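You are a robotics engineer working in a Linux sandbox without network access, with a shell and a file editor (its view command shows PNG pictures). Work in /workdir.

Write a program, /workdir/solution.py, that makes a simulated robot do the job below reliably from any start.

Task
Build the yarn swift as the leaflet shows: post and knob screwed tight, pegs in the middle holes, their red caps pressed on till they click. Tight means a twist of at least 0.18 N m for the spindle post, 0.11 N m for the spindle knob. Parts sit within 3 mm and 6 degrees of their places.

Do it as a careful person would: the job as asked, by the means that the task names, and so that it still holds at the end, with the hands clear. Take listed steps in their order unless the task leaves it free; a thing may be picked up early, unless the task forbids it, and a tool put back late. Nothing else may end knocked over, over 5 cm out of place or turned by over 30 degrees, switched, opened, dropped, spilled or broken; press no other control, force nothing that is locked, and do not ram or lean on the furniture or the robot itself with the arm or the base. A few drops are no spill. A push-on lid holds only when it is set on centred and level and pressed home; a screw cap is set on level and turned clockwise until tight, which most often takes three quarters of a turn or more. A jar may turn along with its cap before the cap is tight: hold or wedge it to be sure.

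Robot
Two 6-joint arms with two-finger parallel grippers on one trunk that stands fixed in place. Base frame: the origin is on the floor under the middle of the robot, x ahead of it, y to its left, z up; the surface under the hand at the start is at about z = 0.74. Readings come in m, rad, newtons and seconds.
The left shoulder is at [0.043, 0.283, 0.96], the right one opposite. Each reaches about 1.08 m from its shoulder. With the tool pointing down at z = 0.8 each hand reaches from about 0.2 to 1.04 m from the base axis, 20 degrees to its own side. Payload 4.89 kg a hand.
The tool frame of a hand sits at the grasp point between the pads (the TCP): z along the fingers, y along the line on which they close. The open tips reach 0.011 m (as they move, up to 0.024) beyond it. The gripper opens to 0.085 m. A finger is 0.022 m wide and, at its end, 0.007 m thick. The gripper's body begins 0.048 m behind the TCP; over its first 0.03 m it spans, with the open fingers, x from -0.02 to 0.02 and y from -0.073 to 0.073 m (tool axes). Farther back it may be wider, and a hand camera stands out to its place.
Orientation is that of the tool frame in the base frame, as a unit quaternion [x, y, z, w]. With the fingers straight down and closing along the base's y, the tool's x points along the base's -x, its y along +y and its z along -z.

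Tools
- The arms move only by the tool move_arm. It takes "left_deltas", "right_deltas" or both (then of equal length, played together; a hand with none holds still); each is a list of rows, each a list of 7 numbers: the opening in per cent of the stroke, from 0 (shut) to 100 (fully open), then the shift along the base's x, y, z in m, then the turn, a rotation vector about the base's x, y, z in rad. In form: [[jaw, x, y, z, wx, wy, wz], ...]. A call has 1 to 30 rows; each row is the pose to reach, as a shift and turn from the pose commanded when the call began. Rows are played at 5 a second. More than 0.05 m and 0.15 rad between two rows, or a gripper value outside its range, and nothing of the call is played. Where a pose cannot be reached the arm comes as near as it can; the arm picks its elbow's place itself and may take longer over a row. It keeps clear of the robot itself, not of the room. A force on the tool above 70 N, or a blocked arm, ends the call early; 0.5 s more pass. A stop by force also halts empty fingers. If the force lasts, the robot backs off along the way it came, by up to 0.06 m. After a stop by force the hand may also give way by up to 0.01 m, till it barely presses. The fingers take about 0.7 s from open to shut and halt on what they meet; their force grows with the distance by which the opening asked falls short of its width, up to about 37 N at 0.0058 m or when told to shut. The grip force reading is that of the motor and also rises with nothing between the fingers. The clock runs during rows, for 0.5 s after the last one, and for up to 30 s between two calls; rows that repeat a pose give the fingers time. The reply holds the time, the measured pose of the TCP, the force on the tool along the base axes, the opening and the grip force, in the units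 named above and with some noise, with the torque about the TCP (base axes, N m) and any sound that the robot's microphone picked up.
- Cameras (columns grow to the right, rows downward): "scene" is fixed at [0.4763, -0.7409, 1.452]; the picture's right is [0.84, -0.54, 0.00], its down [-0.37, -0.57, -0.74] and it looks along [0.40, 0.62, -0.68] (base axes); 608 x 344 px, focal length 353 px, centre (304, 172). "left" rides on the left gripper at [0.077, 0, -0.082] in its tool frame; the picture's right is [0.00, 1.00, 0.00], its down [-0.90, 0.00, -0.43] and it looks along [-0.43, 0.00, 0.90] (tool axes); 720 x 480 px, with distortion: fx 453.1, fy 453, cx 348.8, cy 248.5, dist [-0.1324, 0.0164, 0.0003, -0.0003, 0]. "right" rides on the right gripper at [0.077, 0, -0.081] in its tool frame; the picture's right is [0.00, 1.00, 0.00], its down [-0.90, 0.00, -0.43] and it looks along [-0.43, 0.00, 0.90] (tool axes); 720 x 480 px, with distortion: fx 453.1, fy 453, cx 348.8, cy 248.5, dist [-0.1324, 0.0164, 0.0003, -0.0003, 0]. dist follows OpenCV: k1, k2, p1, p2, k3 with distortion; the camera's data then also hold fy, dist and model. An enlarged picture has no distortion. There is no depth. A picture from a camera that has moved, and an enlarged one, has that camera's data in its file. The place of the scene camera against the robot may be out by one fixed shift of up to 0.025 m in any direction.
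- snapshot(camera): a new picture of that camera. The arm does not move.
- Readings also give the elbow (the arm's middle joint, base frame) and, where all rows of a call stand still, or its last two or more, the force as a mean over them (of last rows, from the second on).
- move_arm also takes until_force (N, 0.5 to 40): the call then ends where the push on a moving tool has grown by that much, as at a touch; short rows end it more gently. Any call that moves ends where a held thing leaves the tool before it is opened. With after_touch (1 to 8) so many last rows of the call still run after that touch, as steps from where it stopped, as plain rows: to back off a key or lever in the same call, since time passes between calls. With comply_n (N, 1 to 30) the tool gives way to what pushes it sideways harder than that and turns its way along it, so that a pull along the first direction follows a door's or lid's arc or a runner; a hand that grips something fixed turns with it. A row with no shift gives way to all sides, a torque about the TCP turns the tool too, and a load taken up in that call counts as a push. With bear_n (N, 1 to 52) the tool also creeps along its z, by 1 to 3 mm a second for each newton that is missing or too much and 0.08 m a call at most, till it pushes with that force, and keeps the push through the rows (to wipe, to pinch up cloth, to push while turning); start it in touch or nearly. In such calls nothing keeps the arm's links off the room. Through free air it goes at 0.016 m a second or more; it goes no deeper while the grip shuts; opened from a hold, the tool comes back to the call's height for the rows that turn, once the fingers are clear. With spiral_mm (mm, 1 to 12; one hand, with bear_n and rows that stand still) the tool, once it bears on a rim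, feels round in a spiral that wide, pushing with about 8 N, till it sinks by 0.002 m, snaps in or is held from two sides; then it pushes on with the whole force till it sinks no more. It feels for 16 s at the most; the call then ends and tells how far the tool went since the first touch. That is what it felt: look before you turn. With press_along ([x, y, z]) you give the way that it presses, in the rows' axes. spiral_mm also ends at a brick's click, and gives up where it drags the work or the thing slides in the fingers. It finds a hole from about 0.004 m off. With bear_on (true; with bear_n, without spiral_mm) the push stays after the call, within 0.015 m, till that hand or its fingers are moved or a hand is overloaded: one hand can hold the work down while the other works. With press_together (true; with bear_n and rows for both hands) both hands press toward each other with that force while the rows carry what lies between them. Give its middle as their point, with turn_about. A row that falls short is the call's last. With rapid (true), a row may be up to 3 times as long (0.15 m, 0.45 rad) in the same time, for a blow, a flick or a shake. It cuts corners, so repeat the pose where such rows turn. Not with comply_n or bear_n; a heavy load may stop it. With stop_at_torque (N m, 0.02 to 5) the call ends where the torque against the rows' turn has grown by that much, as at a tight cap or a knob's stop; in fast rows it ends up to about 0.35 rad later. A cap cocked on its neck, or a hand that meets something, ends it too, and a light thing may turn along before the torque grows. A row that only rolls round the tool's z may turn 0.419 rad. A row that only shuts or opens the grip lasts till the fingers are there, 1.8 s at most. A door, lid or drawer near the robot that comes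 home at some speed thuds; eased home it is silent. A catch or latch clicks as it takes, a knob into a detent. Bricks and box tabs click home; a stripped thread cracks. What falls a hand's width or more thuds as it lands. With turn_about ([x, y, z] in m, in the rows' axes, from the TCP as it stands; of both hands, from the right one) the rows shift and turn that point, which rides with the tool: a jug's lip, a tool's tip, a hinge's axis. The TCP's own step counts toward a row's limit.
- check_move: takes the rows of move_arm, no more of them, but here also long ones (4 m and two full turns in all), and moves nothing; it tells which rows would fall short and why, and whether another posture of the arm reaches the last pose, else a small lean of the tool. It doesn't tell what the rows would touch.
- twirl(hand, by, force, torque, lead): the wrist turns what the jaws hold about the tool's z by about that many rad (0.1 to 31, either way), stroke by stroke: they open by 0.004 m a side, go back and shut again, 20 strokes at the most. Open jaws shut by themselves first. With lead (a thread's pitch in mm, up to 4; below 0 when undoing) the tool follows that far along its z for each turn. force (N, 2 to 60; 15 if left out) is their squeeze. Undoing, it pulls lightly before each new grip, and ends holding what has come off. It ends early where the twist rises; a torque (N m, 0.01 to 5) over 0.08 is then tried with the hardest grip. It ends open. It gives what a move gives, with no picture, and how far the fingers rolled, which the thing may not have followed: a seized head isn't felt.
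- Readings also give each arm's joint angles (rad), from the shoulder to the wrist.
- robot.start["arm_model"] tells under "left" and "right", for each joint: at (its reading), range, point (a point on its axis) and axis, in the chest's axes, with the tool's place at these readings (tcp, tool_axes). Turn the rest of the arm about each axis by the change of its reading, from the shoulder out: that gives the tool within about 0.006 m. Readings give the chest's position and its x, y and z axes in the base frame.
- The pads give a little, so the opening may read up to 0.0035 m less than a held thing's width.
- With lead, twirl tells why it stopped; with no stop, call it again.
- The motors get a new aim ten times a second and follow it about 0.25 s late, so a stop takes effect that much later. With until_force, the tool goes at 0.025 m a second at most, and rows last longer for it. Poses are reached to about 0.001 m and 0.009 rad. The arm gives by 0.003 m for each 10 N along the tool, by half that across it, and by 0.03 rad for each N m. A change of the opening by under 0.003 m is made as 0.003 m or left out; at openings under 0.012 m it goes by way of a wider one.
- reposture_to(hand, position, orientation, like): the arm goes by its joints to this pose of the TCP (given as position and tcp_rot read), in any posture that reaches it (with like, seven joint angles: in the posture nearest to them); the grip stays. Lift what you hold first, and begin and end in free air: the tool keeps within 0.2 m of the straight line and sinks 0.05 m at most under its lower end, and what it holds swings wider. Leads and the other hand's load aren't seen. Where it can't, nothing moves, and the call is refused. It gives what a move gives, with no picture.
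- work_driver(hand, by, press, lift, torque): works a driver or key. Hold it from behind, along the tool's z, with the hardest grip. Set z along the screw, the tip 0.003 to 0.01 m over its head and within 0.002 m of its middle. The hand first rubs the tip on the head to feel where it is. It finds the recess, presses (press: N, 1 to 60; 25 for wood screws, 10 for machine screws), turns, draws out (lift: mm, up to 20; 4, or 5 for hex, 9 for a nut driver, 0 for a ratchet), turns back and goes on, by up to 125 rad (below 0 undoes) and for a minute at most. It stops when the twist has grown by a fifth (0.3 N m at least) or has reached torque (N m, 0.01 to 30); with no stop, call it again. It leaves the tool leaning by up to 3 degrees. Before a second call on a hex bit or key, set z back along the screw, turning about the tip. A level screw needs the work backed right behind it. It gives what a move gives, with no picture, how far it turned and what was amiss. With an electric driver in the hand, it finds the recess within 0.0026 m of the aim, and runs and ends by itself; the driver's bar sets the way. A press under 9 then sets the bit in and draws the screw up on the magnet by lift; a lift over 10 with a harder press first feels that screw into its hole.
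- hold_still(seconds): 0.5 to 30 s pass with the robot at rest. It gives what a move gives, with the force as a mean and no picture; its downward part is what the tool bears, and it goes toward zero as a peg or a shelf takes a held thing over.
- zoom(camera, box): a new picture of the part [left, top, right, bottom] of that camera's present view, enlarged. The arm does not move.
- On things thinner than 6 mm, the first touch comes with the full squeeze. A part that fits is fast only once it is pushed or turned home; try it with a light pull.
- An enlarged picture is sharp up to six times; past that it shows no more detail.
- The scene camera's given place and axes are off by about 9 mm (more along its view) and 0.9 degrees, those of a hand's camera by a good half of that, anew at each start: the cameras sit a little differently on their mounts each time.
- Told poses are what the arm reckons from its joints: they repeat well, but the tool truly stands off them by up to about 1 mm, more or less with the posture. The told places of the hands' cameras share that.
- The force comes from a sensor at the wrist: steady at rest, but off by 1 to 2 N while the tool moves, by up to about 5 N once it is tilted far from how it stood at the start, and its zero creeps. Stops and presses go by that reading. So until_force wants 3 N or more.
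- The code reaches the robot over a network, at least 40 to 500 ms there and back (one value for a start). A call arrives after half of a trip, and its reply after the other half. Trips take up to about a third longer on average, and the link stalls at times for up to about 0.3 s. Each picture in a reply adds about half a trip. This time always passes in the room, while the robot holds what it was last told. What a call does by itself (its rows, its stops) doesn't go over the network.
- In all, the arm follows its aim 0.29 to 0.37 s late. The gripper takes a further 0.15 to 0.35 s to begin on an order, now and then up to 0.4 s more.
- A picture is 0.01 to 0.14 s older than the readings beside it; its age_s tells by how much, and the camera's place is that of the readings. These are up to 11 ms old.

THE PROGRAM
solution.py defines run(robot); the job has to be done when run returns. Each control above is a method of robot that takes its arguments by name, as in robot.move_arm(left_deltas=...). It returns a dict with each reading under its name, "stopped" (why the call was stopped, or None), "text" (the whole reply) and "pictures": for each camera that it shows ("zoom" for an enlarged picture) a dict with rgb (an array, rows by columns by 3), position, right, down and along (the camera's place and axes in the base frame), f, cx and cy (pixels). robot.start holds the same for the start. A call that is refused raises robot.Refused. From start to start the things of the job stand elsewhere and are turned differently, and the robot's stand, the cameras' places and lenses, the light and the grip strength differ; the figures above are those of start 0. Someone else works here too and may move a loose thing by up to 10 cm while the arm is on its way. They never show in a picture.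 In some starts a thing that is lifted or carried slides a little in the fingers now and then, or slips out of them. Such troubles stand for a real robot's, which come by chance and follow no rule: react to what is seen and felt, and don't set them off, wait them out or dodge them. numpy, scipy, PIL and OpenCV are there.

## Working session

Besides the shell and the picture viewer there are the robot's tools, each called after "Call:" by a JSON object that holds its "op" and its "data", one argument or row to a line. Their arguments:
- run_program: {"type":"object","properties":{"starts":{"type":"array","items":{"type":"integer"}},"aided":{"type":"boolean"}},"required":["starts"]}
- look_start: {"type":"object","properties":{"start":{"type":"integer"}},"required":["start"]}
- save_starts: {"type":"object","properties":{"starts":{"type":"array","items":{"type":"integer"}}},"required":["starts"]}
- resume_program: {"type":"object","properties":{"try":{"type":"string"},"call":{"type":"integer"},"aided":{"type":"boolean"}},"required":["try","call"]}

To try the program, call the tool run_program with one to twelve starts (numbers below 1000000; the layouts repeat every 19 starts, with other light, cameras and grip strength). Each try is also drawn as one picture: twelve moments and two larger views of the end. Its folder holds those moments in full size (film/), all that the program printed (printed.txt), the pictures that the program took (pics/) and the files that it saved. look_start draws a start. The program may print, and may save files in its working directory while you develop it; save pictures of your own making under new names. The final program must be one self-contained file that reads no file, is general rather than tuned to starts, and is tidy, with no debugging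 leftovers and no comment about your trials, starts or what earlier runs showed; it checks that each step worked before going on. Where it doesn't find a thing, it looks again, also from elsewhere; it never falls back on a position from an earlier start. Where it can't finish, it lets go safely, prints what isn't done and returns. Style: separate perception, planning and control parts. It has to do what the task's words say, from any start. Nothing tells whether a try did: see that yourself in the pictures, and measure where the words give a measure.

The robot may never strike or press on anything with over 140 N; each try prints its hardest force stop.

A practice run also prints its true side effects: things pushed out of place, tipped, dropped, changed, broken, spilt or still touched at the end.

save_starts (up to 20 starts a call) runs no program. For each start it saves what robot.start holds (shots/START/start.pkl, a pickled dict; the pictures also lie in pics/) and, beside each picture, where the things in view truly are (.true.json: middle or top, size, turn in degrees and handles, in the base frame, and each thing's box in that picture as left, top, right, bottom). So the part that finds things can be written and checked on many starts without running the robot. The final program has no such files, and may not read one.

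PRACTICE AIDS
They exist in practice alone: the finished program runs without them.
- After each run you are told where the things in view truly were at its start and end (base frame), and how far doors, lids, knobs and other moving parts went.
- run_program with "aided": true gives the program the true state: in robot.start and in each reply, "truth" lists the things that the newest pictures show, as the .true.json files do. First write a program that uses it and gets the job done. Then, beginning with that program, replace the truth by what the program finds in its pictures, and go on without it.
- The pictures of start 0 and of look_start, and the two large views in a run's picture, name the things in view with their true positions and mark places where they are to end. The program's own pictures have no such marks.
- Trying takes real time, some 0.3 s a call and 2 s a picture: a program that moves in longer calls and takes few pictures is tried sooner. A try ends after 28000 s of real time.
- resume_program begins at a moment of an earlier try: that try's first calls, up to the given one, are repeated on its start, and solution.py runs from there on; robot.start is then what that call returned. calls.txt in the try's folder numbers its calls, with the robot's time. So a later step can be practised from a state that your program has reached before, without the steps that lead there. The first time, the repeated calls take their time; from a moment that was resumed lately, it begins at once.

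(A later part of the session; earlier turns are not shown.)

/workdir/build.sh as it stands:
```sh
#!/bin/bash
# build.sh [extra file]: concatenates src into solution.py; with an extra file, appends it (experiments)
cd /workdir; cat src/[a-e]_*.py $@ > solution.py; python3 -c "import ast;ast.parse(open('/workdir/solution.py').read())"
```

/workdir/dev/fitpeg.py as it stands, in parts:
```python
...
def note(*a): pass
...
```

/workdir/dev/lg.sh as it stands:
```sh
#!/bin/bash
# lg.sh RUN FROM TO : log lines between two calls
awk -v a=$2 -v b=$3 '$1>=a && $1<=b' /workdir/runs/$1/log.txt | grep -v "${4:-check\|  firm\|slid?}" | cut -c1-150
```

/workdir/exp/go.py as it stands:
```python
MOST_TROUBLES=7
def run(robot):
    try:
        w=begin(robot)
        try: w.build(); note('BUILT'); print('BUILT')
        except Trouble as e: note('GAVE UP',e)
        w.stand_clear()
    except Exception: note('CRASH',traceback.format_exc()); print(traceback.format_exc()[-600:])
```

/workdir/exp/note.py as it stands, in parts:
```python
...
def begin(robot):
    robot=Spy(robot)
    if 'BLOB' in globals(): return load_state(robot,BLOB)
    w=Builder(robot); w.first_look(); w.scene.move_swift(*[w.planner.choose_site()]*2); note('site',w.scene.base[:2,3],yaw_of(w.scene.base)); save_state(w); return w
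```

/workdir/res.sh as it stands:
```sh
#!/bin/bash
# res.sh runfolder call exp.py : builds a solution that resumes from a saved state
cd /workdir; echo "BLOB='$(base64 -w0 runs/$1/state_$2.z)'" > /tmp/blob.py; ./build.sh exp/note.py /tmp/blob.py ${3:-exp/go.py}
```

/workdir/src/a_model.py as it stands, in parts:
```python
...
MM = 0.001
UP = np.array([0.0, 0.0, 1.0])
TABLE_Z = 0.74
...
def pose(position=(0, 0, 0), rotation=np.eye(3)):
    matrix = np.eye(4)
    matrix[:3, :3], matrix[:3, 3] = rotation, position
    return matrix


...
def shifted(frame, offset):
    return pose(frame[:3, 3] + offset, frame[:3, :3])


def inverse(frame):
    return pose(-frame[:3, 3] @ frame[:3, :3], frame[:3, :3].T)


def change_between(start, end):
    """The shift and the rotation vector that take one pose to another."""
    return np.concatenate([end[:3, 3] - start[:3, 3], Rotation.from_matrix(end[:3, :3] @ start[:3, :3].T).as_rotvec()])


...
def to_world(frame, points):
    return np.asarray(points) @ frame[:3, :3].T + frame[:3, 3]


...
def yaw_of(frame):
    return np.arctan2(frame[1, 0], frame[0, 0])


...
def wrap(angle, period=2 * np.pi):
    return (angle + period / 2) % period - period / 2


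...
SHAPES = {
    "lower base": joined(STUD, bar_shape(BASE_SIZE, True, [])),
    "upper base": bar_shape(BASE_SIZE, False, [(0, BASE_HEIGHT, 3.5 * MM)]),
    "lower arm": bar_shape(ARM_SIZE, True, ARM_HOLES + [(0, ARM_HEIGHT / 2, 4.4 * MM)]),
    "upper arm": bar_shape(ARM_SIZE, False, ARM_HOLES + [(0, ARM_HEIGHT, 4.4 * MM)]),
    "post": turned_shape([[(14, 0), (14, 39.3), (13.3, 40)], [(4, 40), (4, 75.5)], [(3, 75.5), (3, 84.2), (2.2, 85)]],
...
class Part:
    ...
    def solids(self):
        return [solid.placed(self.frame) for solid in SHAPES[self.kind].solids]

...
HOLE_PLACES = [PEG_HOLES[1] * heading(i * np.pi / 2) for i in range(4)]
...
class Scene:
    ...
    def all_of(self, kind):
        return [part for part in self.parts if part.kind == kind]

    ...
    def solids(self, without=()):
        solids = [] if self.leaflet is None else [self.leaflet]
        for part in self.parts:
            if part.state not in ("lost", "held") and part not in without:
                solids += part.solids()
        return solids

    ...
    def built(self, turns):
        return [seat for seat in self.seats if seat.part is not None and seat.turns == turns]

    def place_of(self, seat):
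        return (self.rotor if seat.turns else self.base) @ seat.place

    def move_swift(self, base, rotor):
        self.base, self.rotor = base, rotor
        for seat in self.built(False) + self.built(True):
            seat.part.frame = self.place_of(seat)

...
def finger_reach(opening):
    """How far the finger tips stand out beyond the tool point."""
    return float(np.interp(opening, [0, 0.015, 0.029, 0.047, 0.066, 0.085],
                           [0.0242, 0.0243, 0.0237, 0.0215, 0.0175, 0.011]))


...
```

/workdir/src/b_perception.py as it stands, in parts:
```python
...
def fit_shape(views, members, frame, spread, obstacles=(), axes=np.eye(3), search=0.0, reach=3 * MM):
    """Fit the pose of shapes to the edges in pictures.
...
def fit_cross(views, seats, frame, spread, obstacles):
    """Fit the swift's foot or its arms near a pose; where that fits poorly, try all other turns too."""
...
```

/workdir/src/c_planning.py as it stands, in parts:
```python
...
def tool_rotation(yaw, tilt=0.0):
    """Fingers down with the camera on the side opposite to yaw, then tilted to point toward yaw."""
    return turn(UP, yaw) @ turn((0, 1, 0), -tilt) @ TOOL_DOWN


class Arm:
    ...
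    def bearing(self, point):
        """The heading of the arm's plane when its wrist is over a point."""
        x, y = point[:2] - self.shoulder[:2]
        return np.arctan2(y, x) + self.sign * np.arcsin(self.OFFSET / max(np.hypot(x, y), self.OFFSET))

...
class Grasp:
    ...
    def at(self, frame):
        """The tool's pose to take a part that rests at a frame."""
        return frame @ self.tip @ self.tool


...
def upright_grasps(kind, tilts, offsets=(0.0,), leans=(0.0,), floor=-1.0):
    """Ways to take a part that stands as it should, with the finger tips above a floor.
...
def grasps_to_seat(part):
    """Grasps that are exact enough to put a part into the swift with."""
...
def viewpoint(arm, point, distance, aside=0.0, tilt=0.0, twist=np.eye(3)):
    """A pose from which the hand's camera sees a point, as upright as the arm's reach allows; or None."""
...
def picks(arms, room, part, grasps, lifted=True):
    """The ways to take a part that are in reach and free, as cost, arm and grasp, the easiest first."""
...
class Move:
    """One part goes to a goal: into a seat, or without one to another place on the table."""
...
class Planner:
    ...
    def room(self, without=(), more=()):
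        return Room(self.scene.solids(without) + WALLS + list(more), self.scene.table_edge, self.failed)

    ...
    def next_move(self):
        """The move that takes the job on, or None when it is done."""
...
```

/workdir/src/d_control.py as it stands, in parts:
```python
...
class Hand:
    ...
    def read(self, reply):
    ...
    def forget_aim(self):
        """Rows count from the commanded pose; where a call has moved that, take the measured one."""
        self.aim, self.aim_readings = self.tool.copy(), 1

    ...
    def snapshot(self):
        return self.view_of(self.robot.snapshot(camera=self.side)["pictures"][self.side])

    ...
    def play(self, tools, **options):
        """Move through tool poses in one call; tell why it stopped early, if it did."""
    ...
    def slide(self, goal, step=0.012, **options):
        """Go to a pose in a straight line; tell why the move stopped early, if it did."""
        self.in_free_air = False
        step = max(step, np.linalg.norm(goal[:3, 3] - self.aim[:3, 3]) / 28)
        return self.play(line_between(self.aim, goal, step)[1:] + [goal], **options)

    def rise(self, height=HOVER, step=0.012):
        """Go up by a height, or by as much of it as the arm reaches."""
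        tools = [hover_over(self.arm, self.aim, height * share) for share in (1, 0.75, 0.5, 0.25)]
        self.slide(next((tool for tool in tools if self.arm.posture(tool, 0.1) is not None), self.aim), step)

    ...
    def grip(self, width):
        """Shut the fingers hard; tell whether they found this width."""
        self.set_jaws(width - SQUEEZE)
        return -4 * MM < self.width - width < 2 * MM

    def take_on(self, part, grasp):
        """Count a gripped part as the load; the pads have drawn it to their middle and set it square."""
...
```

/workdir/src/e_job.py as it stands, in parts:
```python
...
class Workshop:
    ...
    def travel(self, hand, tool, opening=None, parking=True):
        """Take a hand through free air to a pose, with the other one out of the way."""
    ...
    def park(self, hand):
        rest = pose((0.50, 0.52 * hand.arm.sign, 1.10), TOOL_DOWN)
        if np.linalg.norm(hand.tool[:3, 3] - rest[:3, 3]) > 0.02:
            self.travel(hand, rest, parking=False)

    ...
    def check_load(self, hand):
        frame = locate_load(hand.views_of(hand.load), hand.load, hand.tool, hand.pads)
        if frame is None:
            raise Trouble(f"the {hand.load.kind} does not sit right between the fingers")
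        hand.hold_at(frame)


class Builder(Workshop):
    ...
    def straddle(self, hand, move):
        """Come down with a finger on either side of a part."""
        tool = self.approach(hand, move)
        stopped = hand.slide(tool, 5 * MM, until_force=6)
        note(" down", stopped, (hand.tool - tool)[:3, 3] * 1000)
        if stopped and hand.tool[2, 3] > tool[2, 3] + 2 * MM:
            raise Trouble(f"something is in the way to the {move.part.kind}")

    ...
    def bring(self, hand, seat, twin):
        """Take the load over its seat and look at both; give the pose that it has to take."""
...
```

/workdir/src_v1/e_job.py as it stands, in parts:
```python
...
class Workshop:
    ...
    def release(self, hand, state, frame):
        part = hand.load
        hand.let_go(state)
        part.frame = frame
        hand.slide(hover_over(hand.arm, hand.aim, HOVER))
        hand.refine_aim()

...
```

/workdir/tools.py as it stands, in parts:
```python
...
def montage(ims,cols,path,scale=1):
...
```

```bash
cd /workdir && dev/lg.sh 037_start1 500 585 "check\|  firm\|slid?\|stroke\|tighten\|closed\| down \|swift "; echo; dev/lg.sh 037_start2 440 500 "check\|  firm\|slid?\|stroke\|tighten\|closed\| down \|swift "; echo;  dev/lg.sh 037_start3 395 545 "check\|  firm\|slid?\|stroke\|tighten\|closed\| down \|swift \|small"; sed -n '/^49[0-9] /p' runs/037_start2/calls.txt | cut -c1-250
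```

```text
503 in hand peg [ 0.1  -0.69  0.   -0.    1.13  0.1 ] 0.957 116
506 in hand peg [-0.12 -0.22 -0.   -0.    3.35  0.32] 0.959 121
508 seat peg [0.11 0.11 0.54] 1.0 62
511  lowered [0.37 0.33 2.65] [ 0.4 -0.3 -0.4] [0.03 0.07 0.01]
516 inspect peg [0.67 0.35 0.  ] 0.834 307
516 STATE 1159
516 PICK peg seat right 0.0 0.024 [ 0.85 -0.34  0.76] [-0.06  0.9   1.1   0.    0.   -0.06]
519 inspect peg [-0.28  0.47  0.  ] 0.993 301
525 in hand peg [ 0.02 -0.88 -0.   -0.    3.33  0.14] 0.982 112
529 in hand peg [ 0.02  0.22 -0.   -0.    4.46  0.25] 0.973 112
531 seat peg [-0.08  0.34  0.8 ] 1.0 61
534  lowered [-0.01 -0.04  2.11] [ 0.4  0.2 -0.3] [-0.03  0.05  0.02]
539 inspect peg [-0.27 -0.09  0.  ] 0.852 305
539 STATE 1197
539 PICK peg seat right 0.0 0.028 [ 0.8  -0.34  0.76] [-0.07  0.78  1.32  0.    0.   -0.07]
542 inspect peg [-0.23  0.31  0.  ] 0.987 302
548 in hand peg [-0.09 -0.25  0.   -0.    2.46  0.2 ] 0.788 113
551 in hand peg [ 0.07 -0.38 -0.   -0.    4.67  0.71] 0.841 113
553 seat peg [0.02 0.22 0.71] 1.0 65
556  lowered [0.67 0.6  2.19] [-0.1  0.3 -0.5] [-0.04 -0.01  0.01]
561 inspect peg [0.   0.03 0.  ] 0.793 304
561 STATE 1233
561 PICK peg seat right 0.0 0.029 [ 0.75 -0.34  0.76] [-0.07  0.68  1.51  0.    0.   -0.07]
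564 inspect peg [-0.21  0.37  0.  ] 0.99 302
570 in hand peg [-0.1  -0.59  0.   -0.    2.32 -0.12] 0.772 114
574 in hand peg [ 0.36 -0.27  0.   -0.    1.71  0.  ] 0.959 122
576 seat peg [-0.31  0.47  0.7 ] 1.0 62
579  lowered [-0.08  0.13  2.3 ] [ 0.4  0.2 -0.3] [-0.02  0.05  0.01]
582   HEARD thud
584 inspect peg [ 4.78 -0.15  0.  ] 0.101 297
584 TROUBLE the peg is not seen in its seat
584 STATE 1269

441 in hand peg [ 0.2  -0.06 -0.   -0.   -0.63  0.03] 0.94 151
444 in hand peg [ 0.02 -0.02  0.   -0.    3.3   0.05] 0.934 151
446 seat peg [0.13 0.2  0.36] 1.0 60
449  lowered [0.23 0.04 2.74] [-0.1  0.7  0.2] [-0.1   0.    0.01]
454 inspect peg [ 0.94 -0.11  0.  ] 0.918 294
454 STATE 1020
454 PICK peg seat right 0.0 0.027 [ 0.86 -0.34  0.76] [-0.06  0.9   1.1   0.    0.   -0.06]
457 inspect peg [-0.24  0.6   0.  ] 0.986 293
463 in hand peg [ 0.47 -0.39 -0.    0.    0.56 -0.01] 0.993 148
467 in hand peg [-0.2  -0.12  0.   -0.    4.22  0.07] 0.974 156
469 seat peg [0.08 0.13 0.62] 1.0 63
472  lowered [0.04 0.33 2.38] [ 0.   0.8 -0.3] [-0.14  0.01  0.03]
477 inspect peg [0.29 0.45 0.  ] 0.899 296
477 STATE 1061
477 PICK peg seat right 0.0 0.029 [ 0.81 -0.34  0.76] [-0.07  0.79  1.32  0.    0.   -0.07]
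480 inspect peg [-0.2  0.8  0. ] 0.99 293
486 in hand peg [ 0.42 -0.05 -0.   -0.    0.56  0.07] 0.974 156
489 in hand peg [-0.11 -0.53 -0.    0.   -0.35  0.07] 0.962 158
491 seat peg [ 0.26  0.14 -0.18] 1.0 59
494  lowered [0.53 0.02 2.38] [ 0.   0.4 -0.2] [-0.08  0.02  0.01]
497   HEARD thud
499 inspect peg [ 5.91 -3.32  0.  ] 0.074 285
499 TROUBLE the peg is not seen in its seat
499 STATE 1095
500   HEARD thud

395 inspect peg [-0.86  0.42  0.  ] 1.0 299
401 in hand peg [-0.34  0.36  0.    0.    1.3   0.16] 0.76 146
404 in hand peg [ 0.24  0.18 -0.   -0.    0.83  0.26] 0.833 150
406 seat peg [0.01 0.03 0.47] 1.0 60
409  lowered [0.19 0.11 2.24] [-0.5 -0.4  0. ] [ 0.06 -0.08  0.02]
414 inspect peg [0.55 0.46 0.  ] 0.891 302
414 STATE 881
414 PICK peg seat right 0.0 0.006 [ 0.85 -0.28  0.76] [0.   0.91 1.07 0.   0.   0.  ]
417 inspect peg [-0.57  0.4   0.  ] 0.99 299
423 in hand peg [ 0.34  0.52  0.   -0.    1.91  0.26] 0.94 150
426 in hand peg [-0.14 -0.01  0.    0.    3.25  0.06] 0.887 150
428 seat peg [0.07 0.06 0.62] 1.0 59
431  lowered [-0.08 -0.46  2.28] [-0.6 -0.2  0.1] [ 0.05 -0.07  0.02]
436 inspect peg [ 0.21 -0.6   0.  ] 0.774 301
436 STATE 913
436 PICK peg seat right 0.0 0.01 [ 0.8  -0.28  0.76] [0.   0.8  1.29 0.   0.   0.  ]
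439 inspect peg [-0.69  0.33  0.  ] 0.983 297
445 in hand peg [ 0.18  0.23  0.    0.    1.1  -0.05] 0.82 150
449 in hand peg [ 0.2   0.55 -0.    0.   -0.02 -0.07] 0.881 159
451 seat peg [0.16 0.14 0.27] 1.0 61
454  lowered [-0.01 -0.13  2.63] [-0.6 -0.3  0. ] [ 0.05 -0.09  0.01]
459 inspect peg [0.8 0.1 0. ] 0.881 303
459 STATE 950
459 PICK peg seat right 0.3 0.32 [ 0.75 -0.28  0.76] [ 0.    0.66  1.61  0.15 -0.    0.  ]
462 inspect peg [-0.66  0.42  0.  ] 0.992 259
468 in hand peg [ 0.6   0.73 -0.   -0.    1.18 -2.51] 0.944 179
472 in hand peg [-0.52  0.06 -0.   -0.    0.23  2.47] 0.966 179
474 seat peg [-0.09  0.08  0.43] 1.0 67
477  lowered [ 0.06 -0.01  2.26] [-0.3  0.1  0. ] [-0.01 -0.05  0.01]
482 inspect peg [0.1  0.29 0.  ] 0.917 265
482 STATE 984
482 PICK cap seat right 0.0 0.514 [ 0.71 -0.2   0.74] [0.14 0.74 1.58 0.   0.   0.14]
484 inspect cap [-0.25  0.31  0.  ] 0.819 83
489 in hand cap [-0.34  0.55 -0.    0.    0.    0.  ] 0.925 40
491 in hand cap [ 0.28  0.07 -0.   -0.   -0.    0.  ] 0.821 39
493 seat cap [0.36 0.12 0.05] 0.868 189
496  lowered [ 0.1  -0.49 -7.65] [-0.8  0.   1.7] [ 0.02 -0.1   0.01]
498   HEARD thud, thud
500 inspect cap [3.05 3.04 0.  ] 0.074 81
500 TROUBLE the cap is not seen in its seat
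500 STATE 1027
501   HEARD thud, thud, thud
521 survey lost ['peg', 'peg', 'peg', 'peg']
543 survey lost ['peg', 'peg']
543 STATE 1136
543 PICK lower arm seat left 2.22 2.475 [ 0.72 -0.04  0.81] [-0.2   0.7   1.41  0.    0.   -1.7 ]
490 1083.3 s snapshot
491 1083.8 s zoom
492 1085.7 s move_arm
493 1087.1 s move_arm
494 1090.1 s move_arm
495 1091.8 s move_arm
496 1093.4 s move_arm
497 1095.4 s move_arm
498 1095.7 s zoom
499 1096.0 s zoom
```

```bash
cd /workdir && cat > exp/v1.py <<'EOF'
def run(robot):
    try:
        w=begin(robot); R=w.hands['right']; R.forget_aim(); R.opening=0.007
        R.snapshot()
        R.slide(shifted(R.aim,UP*0.003),1.5*MM); note(R.force,R.torque)
        R.snapshot()
        R.opening=0.024; R.play([R.aim]); note(R.force,R.width)
        for i in range(6): R.snapshot()
        R.rise(); R.snapshot(); R.snapshot(); R.snapshot(); R.snapshot()
    except Exception: note('CRASH',traceback.format_exc()); print(traceback.format_exc()[-600:])
EOF
./res.sh 037_start2 477 exp/v1.py
```

```text
(no output)
```

Call:
{"op": "resume_program", "data": {
  "try": "037_start2",
  "call": 494,
  "aided": true
}}

```text
start 2: the program ran to its end; ended at 1099 s after 15 calls; force stops 0; side effects: none; picture: runs/038_start2/film.png
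truly, at the start (base frame, m): 
truly, at the end (base frame, m): studded foot bar middle [0.735, -0.082, 0.756], turned -117.0 degrees; cross foot bar middle [0.735, -0.081, 0.751], turned 154.0 degrees; brass washer middle [0.734, -0.081, 0.803], turned -118.0 degrees; nylon ring middle [0.734, -0.081, 0.81], turned 45.0 degrees; swift arm middle [0.735, -0.081, 0.824], turned 62.0 degrees; swift arm middle [0.735, -0.082, 0.824], turned -28.0 degrees; brass washer middle [0.735, -0.082, 0.834], turned -110.0 degrees; yarn peg middle [0.859, -0.147, 0.865], turned -74.0 degrees; spindle post middle [0.735, -0.082, 0.804], turned 157.0 degrees; spindle knob middle [0.735, -0.082, 0.849], turned 17.0 degrees; peg cap middle [0.711, -0.242, 0.75], turned -144.0 degrees; peg cap middle [0.823, -0.216, 0.75], turned 158.0 degrees; peg cap middle [0.909, -0.267, 0.75], turned -52.0 degrees; peg cap middle [0.946, -0.126, 0.75], turned -166.0 degrees; leaflet middle [1.17, -0.094, 0.873], turned -82.0 degrees
```

```bash
cd /workdir && cat > exp/v2.py <<'EOF'
def run(robot):
    try:
        w=begin(robot); R=w.hands['right']; R.forget_aim(); R.opening=0.024
        note(R.force,R.width)
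        for i in range(8): R.snapshot()
    except Exception: note('CRASH',traceback.format_exc()); print(traceback.format_exc()[-600:])
EOF
./res.sh 037_start2 477 exp/v2.py
```

```text
(no output)
```

Call:
{"op": "resume_program", "data": {
  "try": "037_start2",
  "call": 496,
  "aided": true
}}

```text
start 2: the program ran to its end; ended at 1096 s after 8 calls; force stops 0; side effects: none; picture: runs/039_start2/film.png
truly, at the start (base frame, m): 
truly, at the end (base frame, m): studded foot bar middle [0.74, -0.082, 0.756], turned -117.0 degrees; cross foot bar middle [0.74, -0.082, 0.751], turned 154.0 degrees; swift arm middle [0.74, -0.082, 0.824], turned 105.0 degrees; swift arm middle [0.74, -0.082, 0.825], turned 15.0 degrees; brass washer middle [0.739, -0.082, 0.835], turned -64.0 degrees; yarn peg middle [0.918, -0.084, 0.778], turned 108.0 degrees; yarn peg middle [0.777, -0.22, 0.867], turned 179.0 degrees; spindle knob middle [0.74, -0.082, 0.849], turned 17.0 degrees; peg cap middle [0.823, -0.216, 0.75], turned 158.0 degrees; peg cap middle [0.909, -0.267, 0.75], turned -52.0 degrees; peg cap middle [0.946, -0.126, 0.75], turned -166.0 degrees; leaflet middle [1.17, -0.094, 0.873], turned -82.0 degrees
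```

```bash
cd /workdir && cat runs/039_start2/log.txt; python3 -c "
from tools import *
import glob
a=sorted(glob.glob('runs/038_start2/pics/*_right.png'))[1:5]; b=sorted(glob.glob('runs/039_start2/pics/*_right.png'))[-8:]
print(a,b)
montage(a+b,4,'/tmp/a.png',0.55)"
```

```text
477 [-0.2  0.6 -0.4] 0.024
['runs/038_start2/pics/550_right.png', 'runs/038_start2/pics/552_right.png', 'runs/038_start2/pics/553_right.png', 'runs/038_start2/pics/554_right.png'] ['runs/039_start2/pics/551_right.png', 'runs/039_start2/pics/552_right.png', 'runs/039_start2/pics/553_right.png', 'runs/039_start2/pics/554_right.png', 'runs/039_start2/pics/555_right.png', 'runs/039_start2/pics/556_right.png', 'runs/039_start2/pics/557_right.png', 'runs/039_start2/pics/558_right.png']
```

View /tmp/a.png

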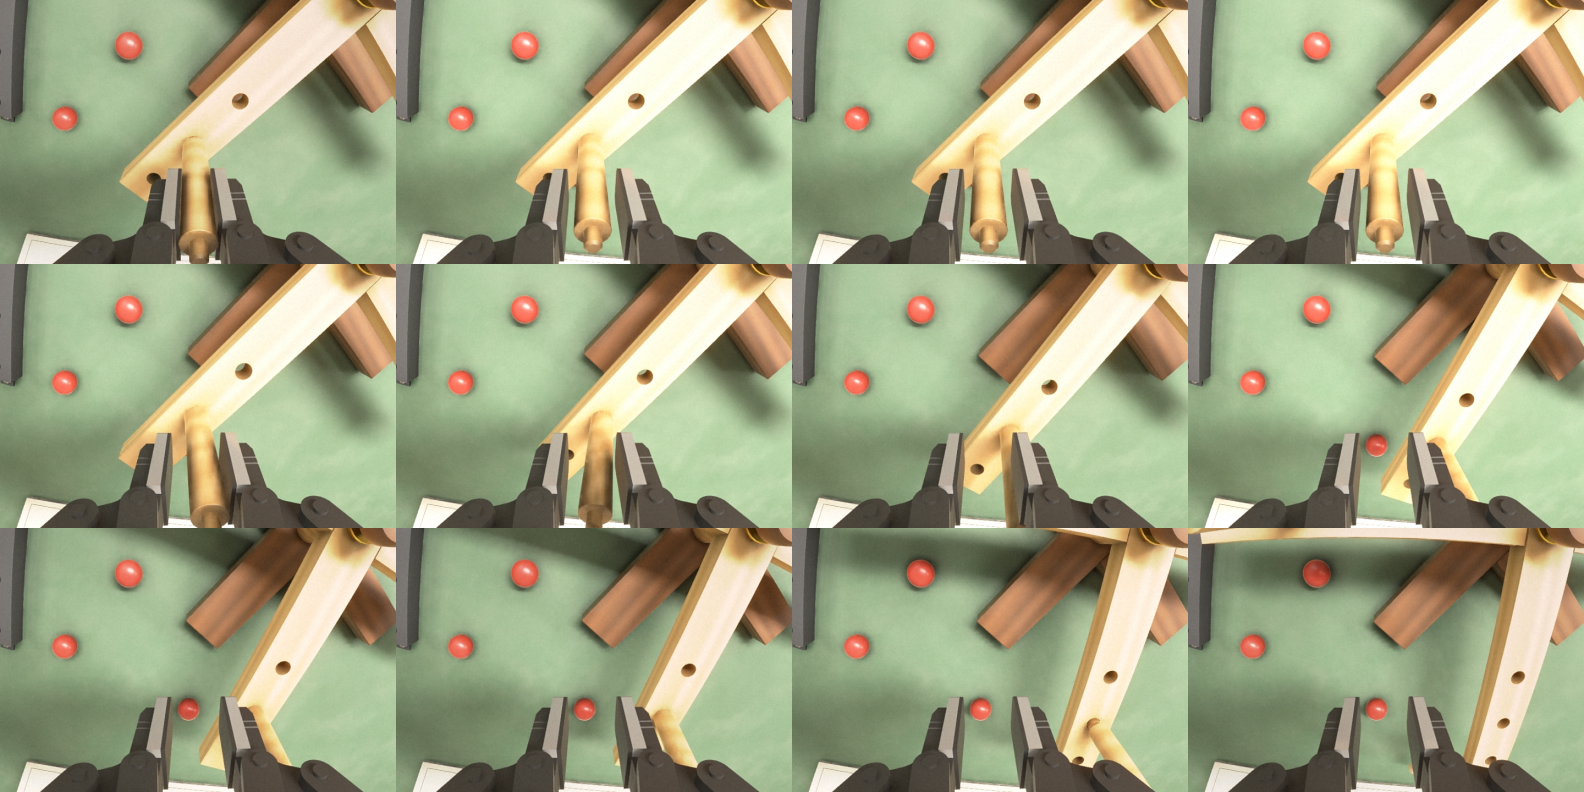

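```bash
cd /workdir && grep -B1 "PICK peg" runs/037_start2/log.txt | grep STATE; cat > exp/watch.py <<'EOF'
def side_camera(w,L):
    t=viewpoint(L.arm,w.scene.base[:3,3]+UP*0.09,0.36,tilt=1.05); w.travel(L,t,parking=False)
def watch(w,L,n,tag=''):
    c=w.scene; seats=c.built(True)[:2]; out=[]
    views=[L.snapshot() for i in range(n)]
    for v in views:
        P=pose((0,0,0.08)); mem=[(SHAPES[s.kind],inverse(P)@s.place) for s in seats]
        f=fit_cross([v],seats,c.rotor,(MM,MM,0,0,0,.1),[])
        c.rotor=f.frame
        f=fit_shape([v],mem,c.rotor@P,(.3*MM,.3*MM,.3*MM,.05,.05,.02),reach=6*MM)
        ch=change_between(c.rotor@P,f.frame); t=ch[3:]@c.rotor[:3,:3]
        out.append(f'[{t[0]*140:.1f} {t[1]*140:.1f} y{np.degrees(yaw_of(f.frame)):.1f}]')
    c.move_swift(c.base,c.rotor); note('WATCH',tag,' '.join(out))
EOF
cat > exp/v3.py <<'EOF'
def run(robot):
    try:
        w=begin(robot); R,L=w.hands['right'],w.hands['left']; c=w.scene
        w.park(L)
        for dz in (0.002,0.004,0.007):
            hole=min(to_world(c.rotor,HOLE_PLACES),key=lambda p:p[1]); p=hole+(hole-c.rotor[:3,3])*0.15; p[2]=TABLE_Z+0.093+finger_reach(0)
            t=pose(p,tool_rotation(R.arm.bearing(p)))
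            w.travel(R,shifted(t,UP*0.03),0.0,parking=False)
            if dz==0.002: side_camera(w,L); watch(w,L,2,'rest')
            R.slide(shifted(t,-UP*dz),3*MM); watch(w,L,1,f'pressed {dz}')
            R.play([shifted(t,UP*0.045)]); watch(w,L,6,'after')
            R.play([R.aim]*15); watch(w,L,2,'later')
    except Exception: note('CRASH',traceback.format_exc()); print(traceback.format_exc()[-600:])
EOF
cat exp/watch.py exp/v3.py > /tmp/x.py; ./res.sh 037_start2 $(grep -B1 "PICK peg" runs/037_start2/log.txt | grep STATE | head -1 | cut -d' ' -f1) /tmp/x.py
```

```text
430 STATE 974
454 STATE 1020
477 STATE 1061
542 STATE 1205
```

Call:
{"op": "resume_program", "data": {
  "try": "037_start2",
  "call": 430,
  "aided": true
}}

```text
start 2: the program ran to its end; ended at 1026 s after 35 calls; force stops 0; side effects: sw arm0 is still touched; picture: runs/040_start2/film.png
truly, at the start (base frame, m): 
truly, at the end (base frame, m): studded foot bar middle [0.735, -0.082, 0.756], turned -117.0 degrees; cross foot bar middle [0.735, -0.081, 0.751], turned 154.0 degrees; nylon ring middle [0.734, -0.082, 0.81], turned 45.0 degrees; swift arm middle [0.735, -0.082, 0.824], turned 62.0 degrees; swift arm middle [0.735, -0.082, 0.824], turned -28.0 degrees; brass washer middle [0.735, -0.082, 0.835], turned -111.0 degrees; yarn peg middle [0.755, -0.335, 0.793], turned -90.0 degrees; yarn peg middle [0.805, -0.335, 0.793], turned -90.0 degrees; yarn peg middle [0.855, -0.335, 0.793], turned -90.0 degrees; yarn peg middle [0.905, -0.335, 0.793], turned -90.0 degrees; spindle post middle [0.735, -0.082, 0.804], turned 157.0 degrees; spindle knob middle [0.735, -0.082, 0.849], turned 17.0 degrees; peg cap middle [0.711, -0.242, 0.75], turned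 -144.0 degrees; peg cap middle [0.823, -0.216, 0.75], turned 158.0 degrees; peg cap middle [0.909, -0.267, 0.75], turned -52.0 degrees; peg cap middle [0.946, -0.126, 0.75], turned -166.0 degrees
     ~~~~~~~~~~~~^^
Refused: row 1 steps farther than a row can; nothing moved

The above exception was the direct cause of the following exception:

Traceback (most recent call last):
  File "solution.py", line 2342, in run
    R.play([shifted(t,UP*0.045)]); watch(w,L,6,'after')
    ~~~~~~^^^^^^^^^^^^^^^^^^^^^^^
  File "solution.py", line 1766, in play
    raise Trouble(f"a move was refused: {refusal}") from refusal
<run_path>.Trouble: a move was refused: row 1 steps farther than a row can; nothing moved
```

```bash
cd /workdir && cat runs/040_start2/log.txt | cut -c1-220
```

```text
436 WATCH rest [1.7 0.6 y62.1] [1.7 0.5 y62.2]
438 WATCH pressed 0.002 [1.5 0.4 y62.1]
445 WATCH after [1.7 0.5 y62.2] [1.6 0.5 y62.2] [1.6 0.5 y62.1] [1.4 0.5 y62.2] [1.5 0.5 y62.1] [1.4 0.5 y62.1]
448 WATCH later [1.6 0.6 y62.1] [1.7 0.5 y62.1]
451 WATCH pressed 0.004 [1.1 -0.8 y61.8]
458 WATCH after [1.7 0.6 y62.1] [1.6 0.6 y62.0] [1.7 0.6 y62.1] [1.7 0.6 y62.1] [1.4 0.6 y62.1] [1.6 0.6 y62.0]
461 WATCH later [1.5 0.6 y62.0] [1.6 0.5 y62.1]
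464 WATCH pressed 0.007 [1.1 -4.8 y61.9]
464 CRASH Traceback (most recent call last):
  File "solution.py", line 1764, in play
    reply = self.robot.move_arm(**{self.side + "_deltas": rows}, **options)
  File "solution.py", line 2287, in g
    r=f(**k); Spy.calls+=1; Spy.t=r.get('time_s',Spy.t)
           ~~~~~~~~~~~~^^
Refused: row 1 steps farther than a row can; nothing moved

The above exception was the direct cause of the following exception:

Traceback (most recent call last):
  File "solution.py", line 2342, in run
    R.play([shifted(t,UP*0.045)]); watch(w,L,6,'after')
    ~~~~~~^^^^^^^^^^^^^^^^^^^^^^^
  File "solution.py", line 1766, in play
    raise Trouble(f"a move was refused: {refusal}") from refusal
<run_path>.Trouble: a move was refused: row 1 steps farther than a row can; nothing moved
```

```bash
cd /workdir && cat > exp/v3.py <<'EOF'
def run(robot):
    try:
        w=begin(robot); R,L=w.hands['right'],w.hands['left']; c=w.scene
        w.park(L); first=True
        for dz in (0.0,0.002,0.004,0.007):
            seat=c.built(True)[0]
            gs=upright_grasps(seat.kind,(0.0,),(0.14,-0.14))
            cost,arm,g=next(picks([R.arm],w.planner.room([seat.part]),seat.part,gs,lifted=False))
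            t=g.at(seat.part.frame)
            w.travel(R,shifted(t,UP*0.04),g.opening,parking=False)
            if first: side_camera(w,L); watch(w,L,2,'rest'); first=False
            R.slide(t,5*MM); R.grip(g.width); R.slide(shifted(t,-UP*dz),2*MM); watch(w,L,1,f'pressed {dz}'); note(R.force)
            R.opening=0.085; R.play([R.aim]); watch(w,L,6,'after')
            R.rise(); R.play([R.aim]*15); watch(w,L,3,'later')
    except Exception: note('CRASH',traceback.format_exc()); print(traceback.format_exc()[-600:])
EOF
cat exp/watch.py exp/v3.py > /tmp/x.py; ./res.sh 037_start2 430 /tmp/x.py
```

```text
(no output)
```

Call:
{"op": "resume_program", "data": {
  "try": "037_start2",
  "call": 430,
  "aided": true
}}

```text
start 2: the program ran to its end; ended at 1082 s after 74 calls; force stops 0; side effects: none; picture: runs/041_start2/film.png
truly, at the start (base frame, m): 
truly, at the end (base frame, m): studded foot bar middle [0.735, -0.082, 0.756], turned -117.0 degrees; cross foot bar middle [0.735, -0.081, 0.751], turned 154.0 degrees; swift arm middle [0.735, -0.082, 0.824], turned 63.0 degrees; swift arm middle [0.735, -0.082, 0.824], turned -28.0 degrees; brass washer middle [0.735, -0.082, 0.834], turned -110.0 degrees; yarn peg middle [0.755, -0.335, 0.793], turned -90.0 degrees; yarn peg middle [0.805, -0.335, 0.793], turned -90.0 degrees; yarn peg middle [0.855, -0.335, 0.793], turned -90.0 degrees; yarn peg middle [0.905, -0.335, 0.793], turned -90.0 degrees; spindle post middle [0.735, -0.082, 0.804], turned 157.0 degrees; spindle knob middle [0.735, -0.082, 0.849], turned 17.0 degrees; peg cap middle [0.711, -0.242, 0.75], turned -144.0 degrees; peg cap middle [0.823, -0.216, 0.75], turned 158.0 degrees; peg cap middle [0.909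, -0.267, 0.75], turned -52.0 degrees; peg cap middle [0.946, -0.126, 0.75], turned -166.0 degrees; leaflet middle [1.17, -0.094, 0.873], turned -82.0 degrees
```

```bash
cd /workdir && cat runs/041_start2/log.txt | cut -c1-220
```

```text
437 WATCH rest [1.2 0.4 y62.2] [0.8 0.4 y62.2]
441 WATCH pressed 0.0 [0.6 0.4 y62.2]
441 [-0.2  0.7 -0.2]
448 WATCH after [0.6 0.4 y62.2] [0.5 0.4 y62.2] [0.5 0.4 y62.2] [0.5 0.4 y62.2] [0.5 0.4 y62.2] [0.5 0.4 y62.2]
453 WATCH later [0.9 0.5 y62.2] [0.9 0.4 y62.2] [0.8 0.5 y62.1]
458 WATCH pressed 0.002 [0.3 2.2 y62.0]
458 [0.3 2.  1.9]
465 WATCH after [0.7 0.5 y62.2] [0.6 0.5 y62.1] [0.6 0.5 y62.2] [0.6 0.5 y62.2] [0.6 0.5 y62.2] [0.6 0.5 y62.2]
470 WATCH later [0.9 0.5 y62.2] [1.0 0.5 y62.2] [0.9 0.5 y62.2]
475 WATCH pressed 0.004 [-0.2 4.7 y62.2]
475 [0.8 2.1 2.5]
482 WATCH after [0.6 0.9 y62.2] [0.7 0.8 y62.3] [0.7 0.8 y62.3] [0.7 0.9 y62.2] [0.7 0.9 y62.2] [0.7 0.9 y62.2]
487 WATCH later [1.1 0.8 y62.3] [1.0 0.8 y62.3] [1.1 0.8 y62.3]
492 WATCH pressed 0.007 [-0.2 1.7 y62.3]
492 [0.5 2.  2.7]
499 WATCH after [0.6 0.8 y62.4] [0.6 0.8 y62.4] [0.7 0.8 y62.4] [0.5 0.8 y62.4] [0.6 0.9 y62.4] [0.6 0.8 y62.4]
504 WATCH later [1.0 0.8 y62.4] [1.0 0.8 y62.5] [1.0 0.8 y62.5]
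```

```bash
cd /workdir
cat > exp/v4.py <<'EOF'
def run(robot):
    try:
        w=begin(robot); R,L=w.hands['right'],w.hands['left']; c=w.scene
        m=w.planner.next_move(); w.grip(R,m); R.take_on(m.part,m.grasp); R.rise(); w.check_load(R)
        twin=pose(rotation=(inverse(c.place_of(m.seat))@m.goal)[:3,:3])
        goal=w.bring(R,m.seat,twin); side_camera(w,L)
        for h in (24,20,14,8,5,3,2,1,0,-1,-2,-3,-4,-3,-2,-1,0,1,2,3,4):
            R.slide(shifted(goal@R.grasp.tool,UP*h*MM),2*MM); f0=R.force[2]; fs=[]
            for s in (1,1,3):
                R.read(R.robot.hold_still(seconds=s)); fs.append(R.force)
            note(h,(R.load.frame-goal)[2,3]*1000,f0,np.array(fs)[:,2].round(3).tolist(),fs[-1][:2]); watch(w,L,1)
        r=R.robot.hold_still(seconds=1); note(r['text'])
    except Exception: note('CRASH',traceback.format_exc()); print(traceback.format_exc()[-600:])
EOF
cat exp/watch.py exp/v4.py > /tmp/x.py; ./res.sh 037_start2 477 /tmp/x.py
```

```text
(no output)
```

Call:
{"op": "resume_program", "data": {
  "try": "037_start2",
  "call": 477,
  "aided": true
}}

```text
start 2: the program ran to its end; ended at 1286 s after 122 calls; force stops 0; side effects: sw peg1 is still touched; picture: runs/042_start2/film.png
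truly, at the start (base frame, m): 
truly, at the end (base frame, m): studded foot bar middle [0.735, -0.082, 0.756], turned -117.0 degrees; cross foot bar middle [0.735, -0.081, 0.751], turned 154.0 degrees; swift arm middle [0.735, -0.081, 0.824], turned 62.0 degrees; swift arm middle [0.735, -0.082, 0.824], turned -28.0 degrees; brass washer middle [0.735, -0.082, 0.834], turned -110.0 degrees; yarn peg middle [0.755, -0.335, 0.793], turned -90.0 degrees; yarn peg middle [0.858, -0.147, 0.87], turned -73.0 degrees; yarn peg middle [0.611, -0.016, 0.867], turned -58.0 degrees; yarn peg middle [0.669, -0.205, 0.866], turned -88.0 degrees; spindle post middle [0.735, -0.082, 0.804], turned 157.0 degrees; spindle knob middle [0.735, -0.082, 0.849], turned 17.0 degrees; peg cap middle [0.711, -0.242, 0.75], turned -144.0 degrees; peg cap middle [0.823, -0.216, 0.75], turned 158.0 degrees; peg cap middle [0.909, -0.267, 0.75], turned -52.0 degrees; peg cap middle [0.946, -0.126, 0.75], turned -166.0 degrees; leaflet middle [1.17, -0.094, 0.873], turned -82.0 degrees
```

```bash
cd /workdir && cat runs/042_start2/log.txt | cut -c1-220 | awk '/WATCH/{printf "   %s %s %s\n",$3,$4,$5; next} {printf "%s%s",$0,($2~/^-?[0-9]/?"":"\n")}'
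```

```text
477 PICK peg seat right 0.0 0.029 [ 0.81 -0.34  0.76] [-0.07  0.79  1.32  0.    0.   -0.07]
480 inspect peg [-0.35  0.76  0.  ] 0.986 293
482  down None [-0.06 -0.13 -0.1 ]
483  closed 14.8 [0.  0.4 0.1]
486 in hand peg [ 0.27 -0.29  0.    0.    1.91 -0.01] 0.98 153
489 in hand peg [-0.05 -0.12 -0.    0.    0.93 -0.06] 0.948 153
490 swift False [0.73 0.25 0.  ] 0.01 0.662 80
490 swift True [-0.08  0.52  0.  ] 0.002 0.944 233
491 seat peg [ 0.26  0.14 -0.23] 1.0 59
497 24 24.03 0.1 [-0.2, -0.1, 0.0] [0.  0.6]   [0.3 0.5 y62.2]
502 20 20.03 -0.1 [-0.1, -0.2, -0.3] [-0.2  0.3]   [0.2 0.5 y62.2]
507 14 14.03 -0.2 [-0.2, -0.1, 0.0] [0.  0.4]   [0.0 0.5 y62.1]
512 8 8.13 0.0 [-0.2, -0.3, -0.2] [-0.4  0.5]   [0.2 0.6 y62.1]
517 5 4.83 0.0 [-0.1, -0.1, 0.0] [-0.3  0.8]   [0.1 0.5 y62.1]
522 3 3.03 -0.1 [0.1, 0.1, 0.0] [-0.3  0.7]   [0.2 0.5 y62.1]
527 2 1.83 0.0 [0.0, -0.1, 0.1] [-0.1  0.6]   [0.3 0.5 y62.1]
532 1 1.13 0.3 [0.2, 0.1, 0.2] [-0.1  0.8]   [0.4 0.5 y62.2]
537 0 -0.27 0.4 [0.3, 0.2, 0.0] [-0.3  0.9]   [1.2 0.6 y62.1]
542 -1 -0.97 0.5 [0.7, 0.5, 0.4] [-0.5  0.8]   [0.4 0.5 y62.1]
547 -2 -1.97 0.3 [0.3, 0.2, 0.3] [-0.3  0.5]   [1.5 0.5 y62.1]
552 -3 -2.87 0.4 [0.2, 0.3, 0.5] [-0.4  0.4]   [3.0 0.5 y62.2]
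557 -4 -3.87 0.3 [0.6, 0.5, 0.2] [-0.4  0.2]   [-1.5 0.4 y62.3]
562 -3 -2.57 0.3 [0.5, 0.4, 0.4] [-0.6  0.1]   [2.8 0.5 y62.1]
567 -2 -1.47 -0.1 [-0.1, -0.1, -0.1] [-0.3  0.1]   [0.4 0.5 y62.1]
572 -1 -0.77 -0.5 [-0.3, -0.3, -0.4] [-0.7  0.4]   [0.4 0.5 y62.1]
577 0 0.23 -0.5 [-0.4, -0.6, -0.5] [-0.6  0.3]   [0.9 0.5 y62.1]
582 1 1.23 -0.4 [-0.7, -0.6, -0.5] [-0.6  0.4]   [0.3 0.6 y62.1]
587 2 2.23 -0.5 [-0.4, -0.5, -0.4] [-0.4  0.4]   [0.2 0.6 y62.1]
592 3 3.131 -0.3 [-0.3, -0.5, -0.4] [-0.4  0.5]   [0.2 0.5 y62.1]
597 4 4.23 -0.6 [-0.6, -0.7, -0.6] [-0.5  0.4]   [0.0 0.6 y62.1]
599 time_s: 1285.8
left_position: [0.4668, 0.0572, 1.0267]
left_tcp_rot: [0.204, 0.841, -0.12, 0.487]
left_contact_force: [-0.6, 1.6, 0.4]
left_mean force: [-0.41, 1.53, 0.29]
left_wrist_torque: [-0.1, 0.01, -0.03]
left_width: 0.0386left_grip_force: 0.0left_joint angles: [0.48, 0.108, 0.0, 2.429, 3.588, 1.569, 0.003]
left_elbow: [0.0971, 0.3928, 1.3829]
right_position: [0.8588, -0.1478, 0.8973]
right_tcp_rot: [-0.144, 0.99, 0.0, 0.003]
right_contact_force: [-0.5, 0.4, -0.6]
right_mean force: [-0.49, 0.45, -0.61]
right_wrist_torque: [-0.06, -0.06, -0.02]
right_width: 0.0148right_grip_force: 22.4right_joint angles: [0.169, 0.951, 0.0, 0.796, 1.752, 1.571, -0.12]
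right_elbow: [0.4, -0.3549, 1.207]
chest position: [-0.0001, -0.0003, 0.9601]
chest axes: [[1.0, 0.0, 0.0], [0.0, 1.0, 0.0], [0.0, 0.0, 1.0]]
```

```bash
cd /workdir && cat > exp/v5.py <<'EOF'
def trial_block(w,R,peg,hs,rng):
    c=w.scene
    cost,arm,g=next(picks([R.arm],w.planner.room([peg]),peg,grasps_to_seat(peg),lifted=False))
    w.straddle(R,Move(peg,arm,g,peg.frame,cost)); t=g.at(peg.frame); R.grasp=g
    ref=None
    for h in hs:
        e=np.append(rng.uniform(-.6,.6,2),0)*MM
        R.slide(shifted(t,e),2*MM); R.grip(g.width); R.slide(shifted(t,e+UP*h*MM),1.0*MM); f=R.force; z=(R.tool-t)[2,3]*1000
        R.opening=0.024; R.play([R.aim]*6); R.slide(t,2*MM)
        v=R.snapshot(); f0=fit_cross([v],c.built(True)[:2],c.rotor,(MM,MM,0,0,0,.1),[s for p in c.all_of('peg') for s in p.solids()]).frame
        dy=np.degrees(wrap(yaw_of(f0)-yaw_of(c.rotor))); ref=dy if ref is None else ref
        note('T',h,z,f,dy,R.sounds)
        if abs(dy-ref)>1.5 or 'thud' in R.sounds: note('EVENT'); return False
    R.rise(); return True
def run(robot):
    try:
        w=begin(robot); R,L=w.hands['right'],w.hands['left']; c=w.scene; rng=np.random.default_rng(SEED)
        pegs=sorted(c.all_of('peg'),key=lambda p:p.frame[1,3])
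        for k,h in enumerate(HS):
            if not trial_block(w,R,pegs[k%2],[h]*N,rng): break
    except Exception: note('CRASH',traceback.format_exc()); print(traceback.format_exc()[-600:])
EOF
(echo "SEED=0;N=12;HS=(1,1.5,2,2.5,3,3.5,4,5,6)"; cat exp/v5.py) > /tmp/x.py; ./res.sh 037_start3 482 /tmp/x.py
```

```text
(no output)
```

Call:
{"op": "resume_program", "data": {
  "try": "037_start3",
  "call": 482,
  "aided": true
}}

```text
start 3: the program ran to its end; ended at 1419 s after 323 calls; force stops 0; side effects: sw peg1 on the floor; picture: runs/043_start3/film.png
truly, at the start (base frame, m): 
truly, at the end (base frame, m): studded foot bar middle [0.72, -0.038, 0.756], turned -125.0 degrees; cross foot bar middle [0.72, -0.038, 0.751], turned 146.0 degrees; brass washer middle [0.72, -0.039, 0.803], turned -110.0 degrees; nylon ring middle [0.721, -0.039, 0.81], turned 141.0 degrees; swift arm middle [0.721, -0.038, 0.824], turned -122.0 degrees; swift arm middle [0.72, -0.038, 0.824], turned -32.0 degrees; brass washer middle [0.72, -0.038, 0.834], turned -100.0 degrees; yarn peg middle [0.667, 0.162, 0.748], turned -124.0 degrees; yarn peg middle [0.522, 0.107, 0.008], turned 121.0 degrees; yarn peg middle [0.646, -0.156, 0.866], turned -33.0 degrees; yarn peg middle [0.707, -0.149, 0.748], turned 162.0 degrees; spindle post middle [0.72, -0.038, 0.804], turned 20.0 degrees; spindle knob middle [0.72, -0.038, 0.849], turned 90.0 degrees; peg cap middle [0.663, -0.198, 0.75], turned 166.0 degrees; peg cap middle [0.71, -0.197, 0.75], turned -67.0 degrees; peg cap middle [0.942, -0.216, 0.75], turned 37.0 degrees
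```

```bash
cd /workdir && grep -c " T " runs/043_start3/log.txt; awk '/ T /{n[$3]++} END{for(k in n) printf "%s:%d ",k,n[k]; print ""}' runs/043_start3/log.txt; tail -16 runs/043_start3/log.txt | cut -c1-160
```

```text
49
1.5:12 2.5:12 1:12 2:12 3:1 
745 T 2.5 2.5 [-0.6 -0.2 -0.4] 0.567 
751 T 2.5 2.5 [-0.6  0.   0.1] 0.575 
757 T 2.5 2.7 [-1.   0.2 -0.4] 0.598 
763 T 2.5 1.9 [-0.8  0.3 -0.1] 0.603 
769 T 2.5 2.1 [-0.6 -0.3  0. ] 0.632 
775 T 2.5 2.1 [-0.6 -0.1 -0.6] 0.645 
781 T 2.5 2.2 [-1.2 -0.3 -0.3] 0.648 
787 T 2.5 2.3 [-0.5 -0.2  0. ] 0.634 
793 T 2.5 2.0 [-0.9 -0.6 -0.3] 0.666 
794 PICK peg by right 0.0 0.005 [ 0.64 -0.16  0.83] [0.22 0.46 1.65 0.   0.   0.03]
797 inspect peg [-0.    1.03  0.  ] 0.815 297
799  down None [ 0.22 -0.23 -0.1 ]
802   HEARD thud
804   HEARD thud, thud
805 T 3 3.0 [-0.2 -0.5  0. ] 1.896 thudthud, thud
805 EVENT
```

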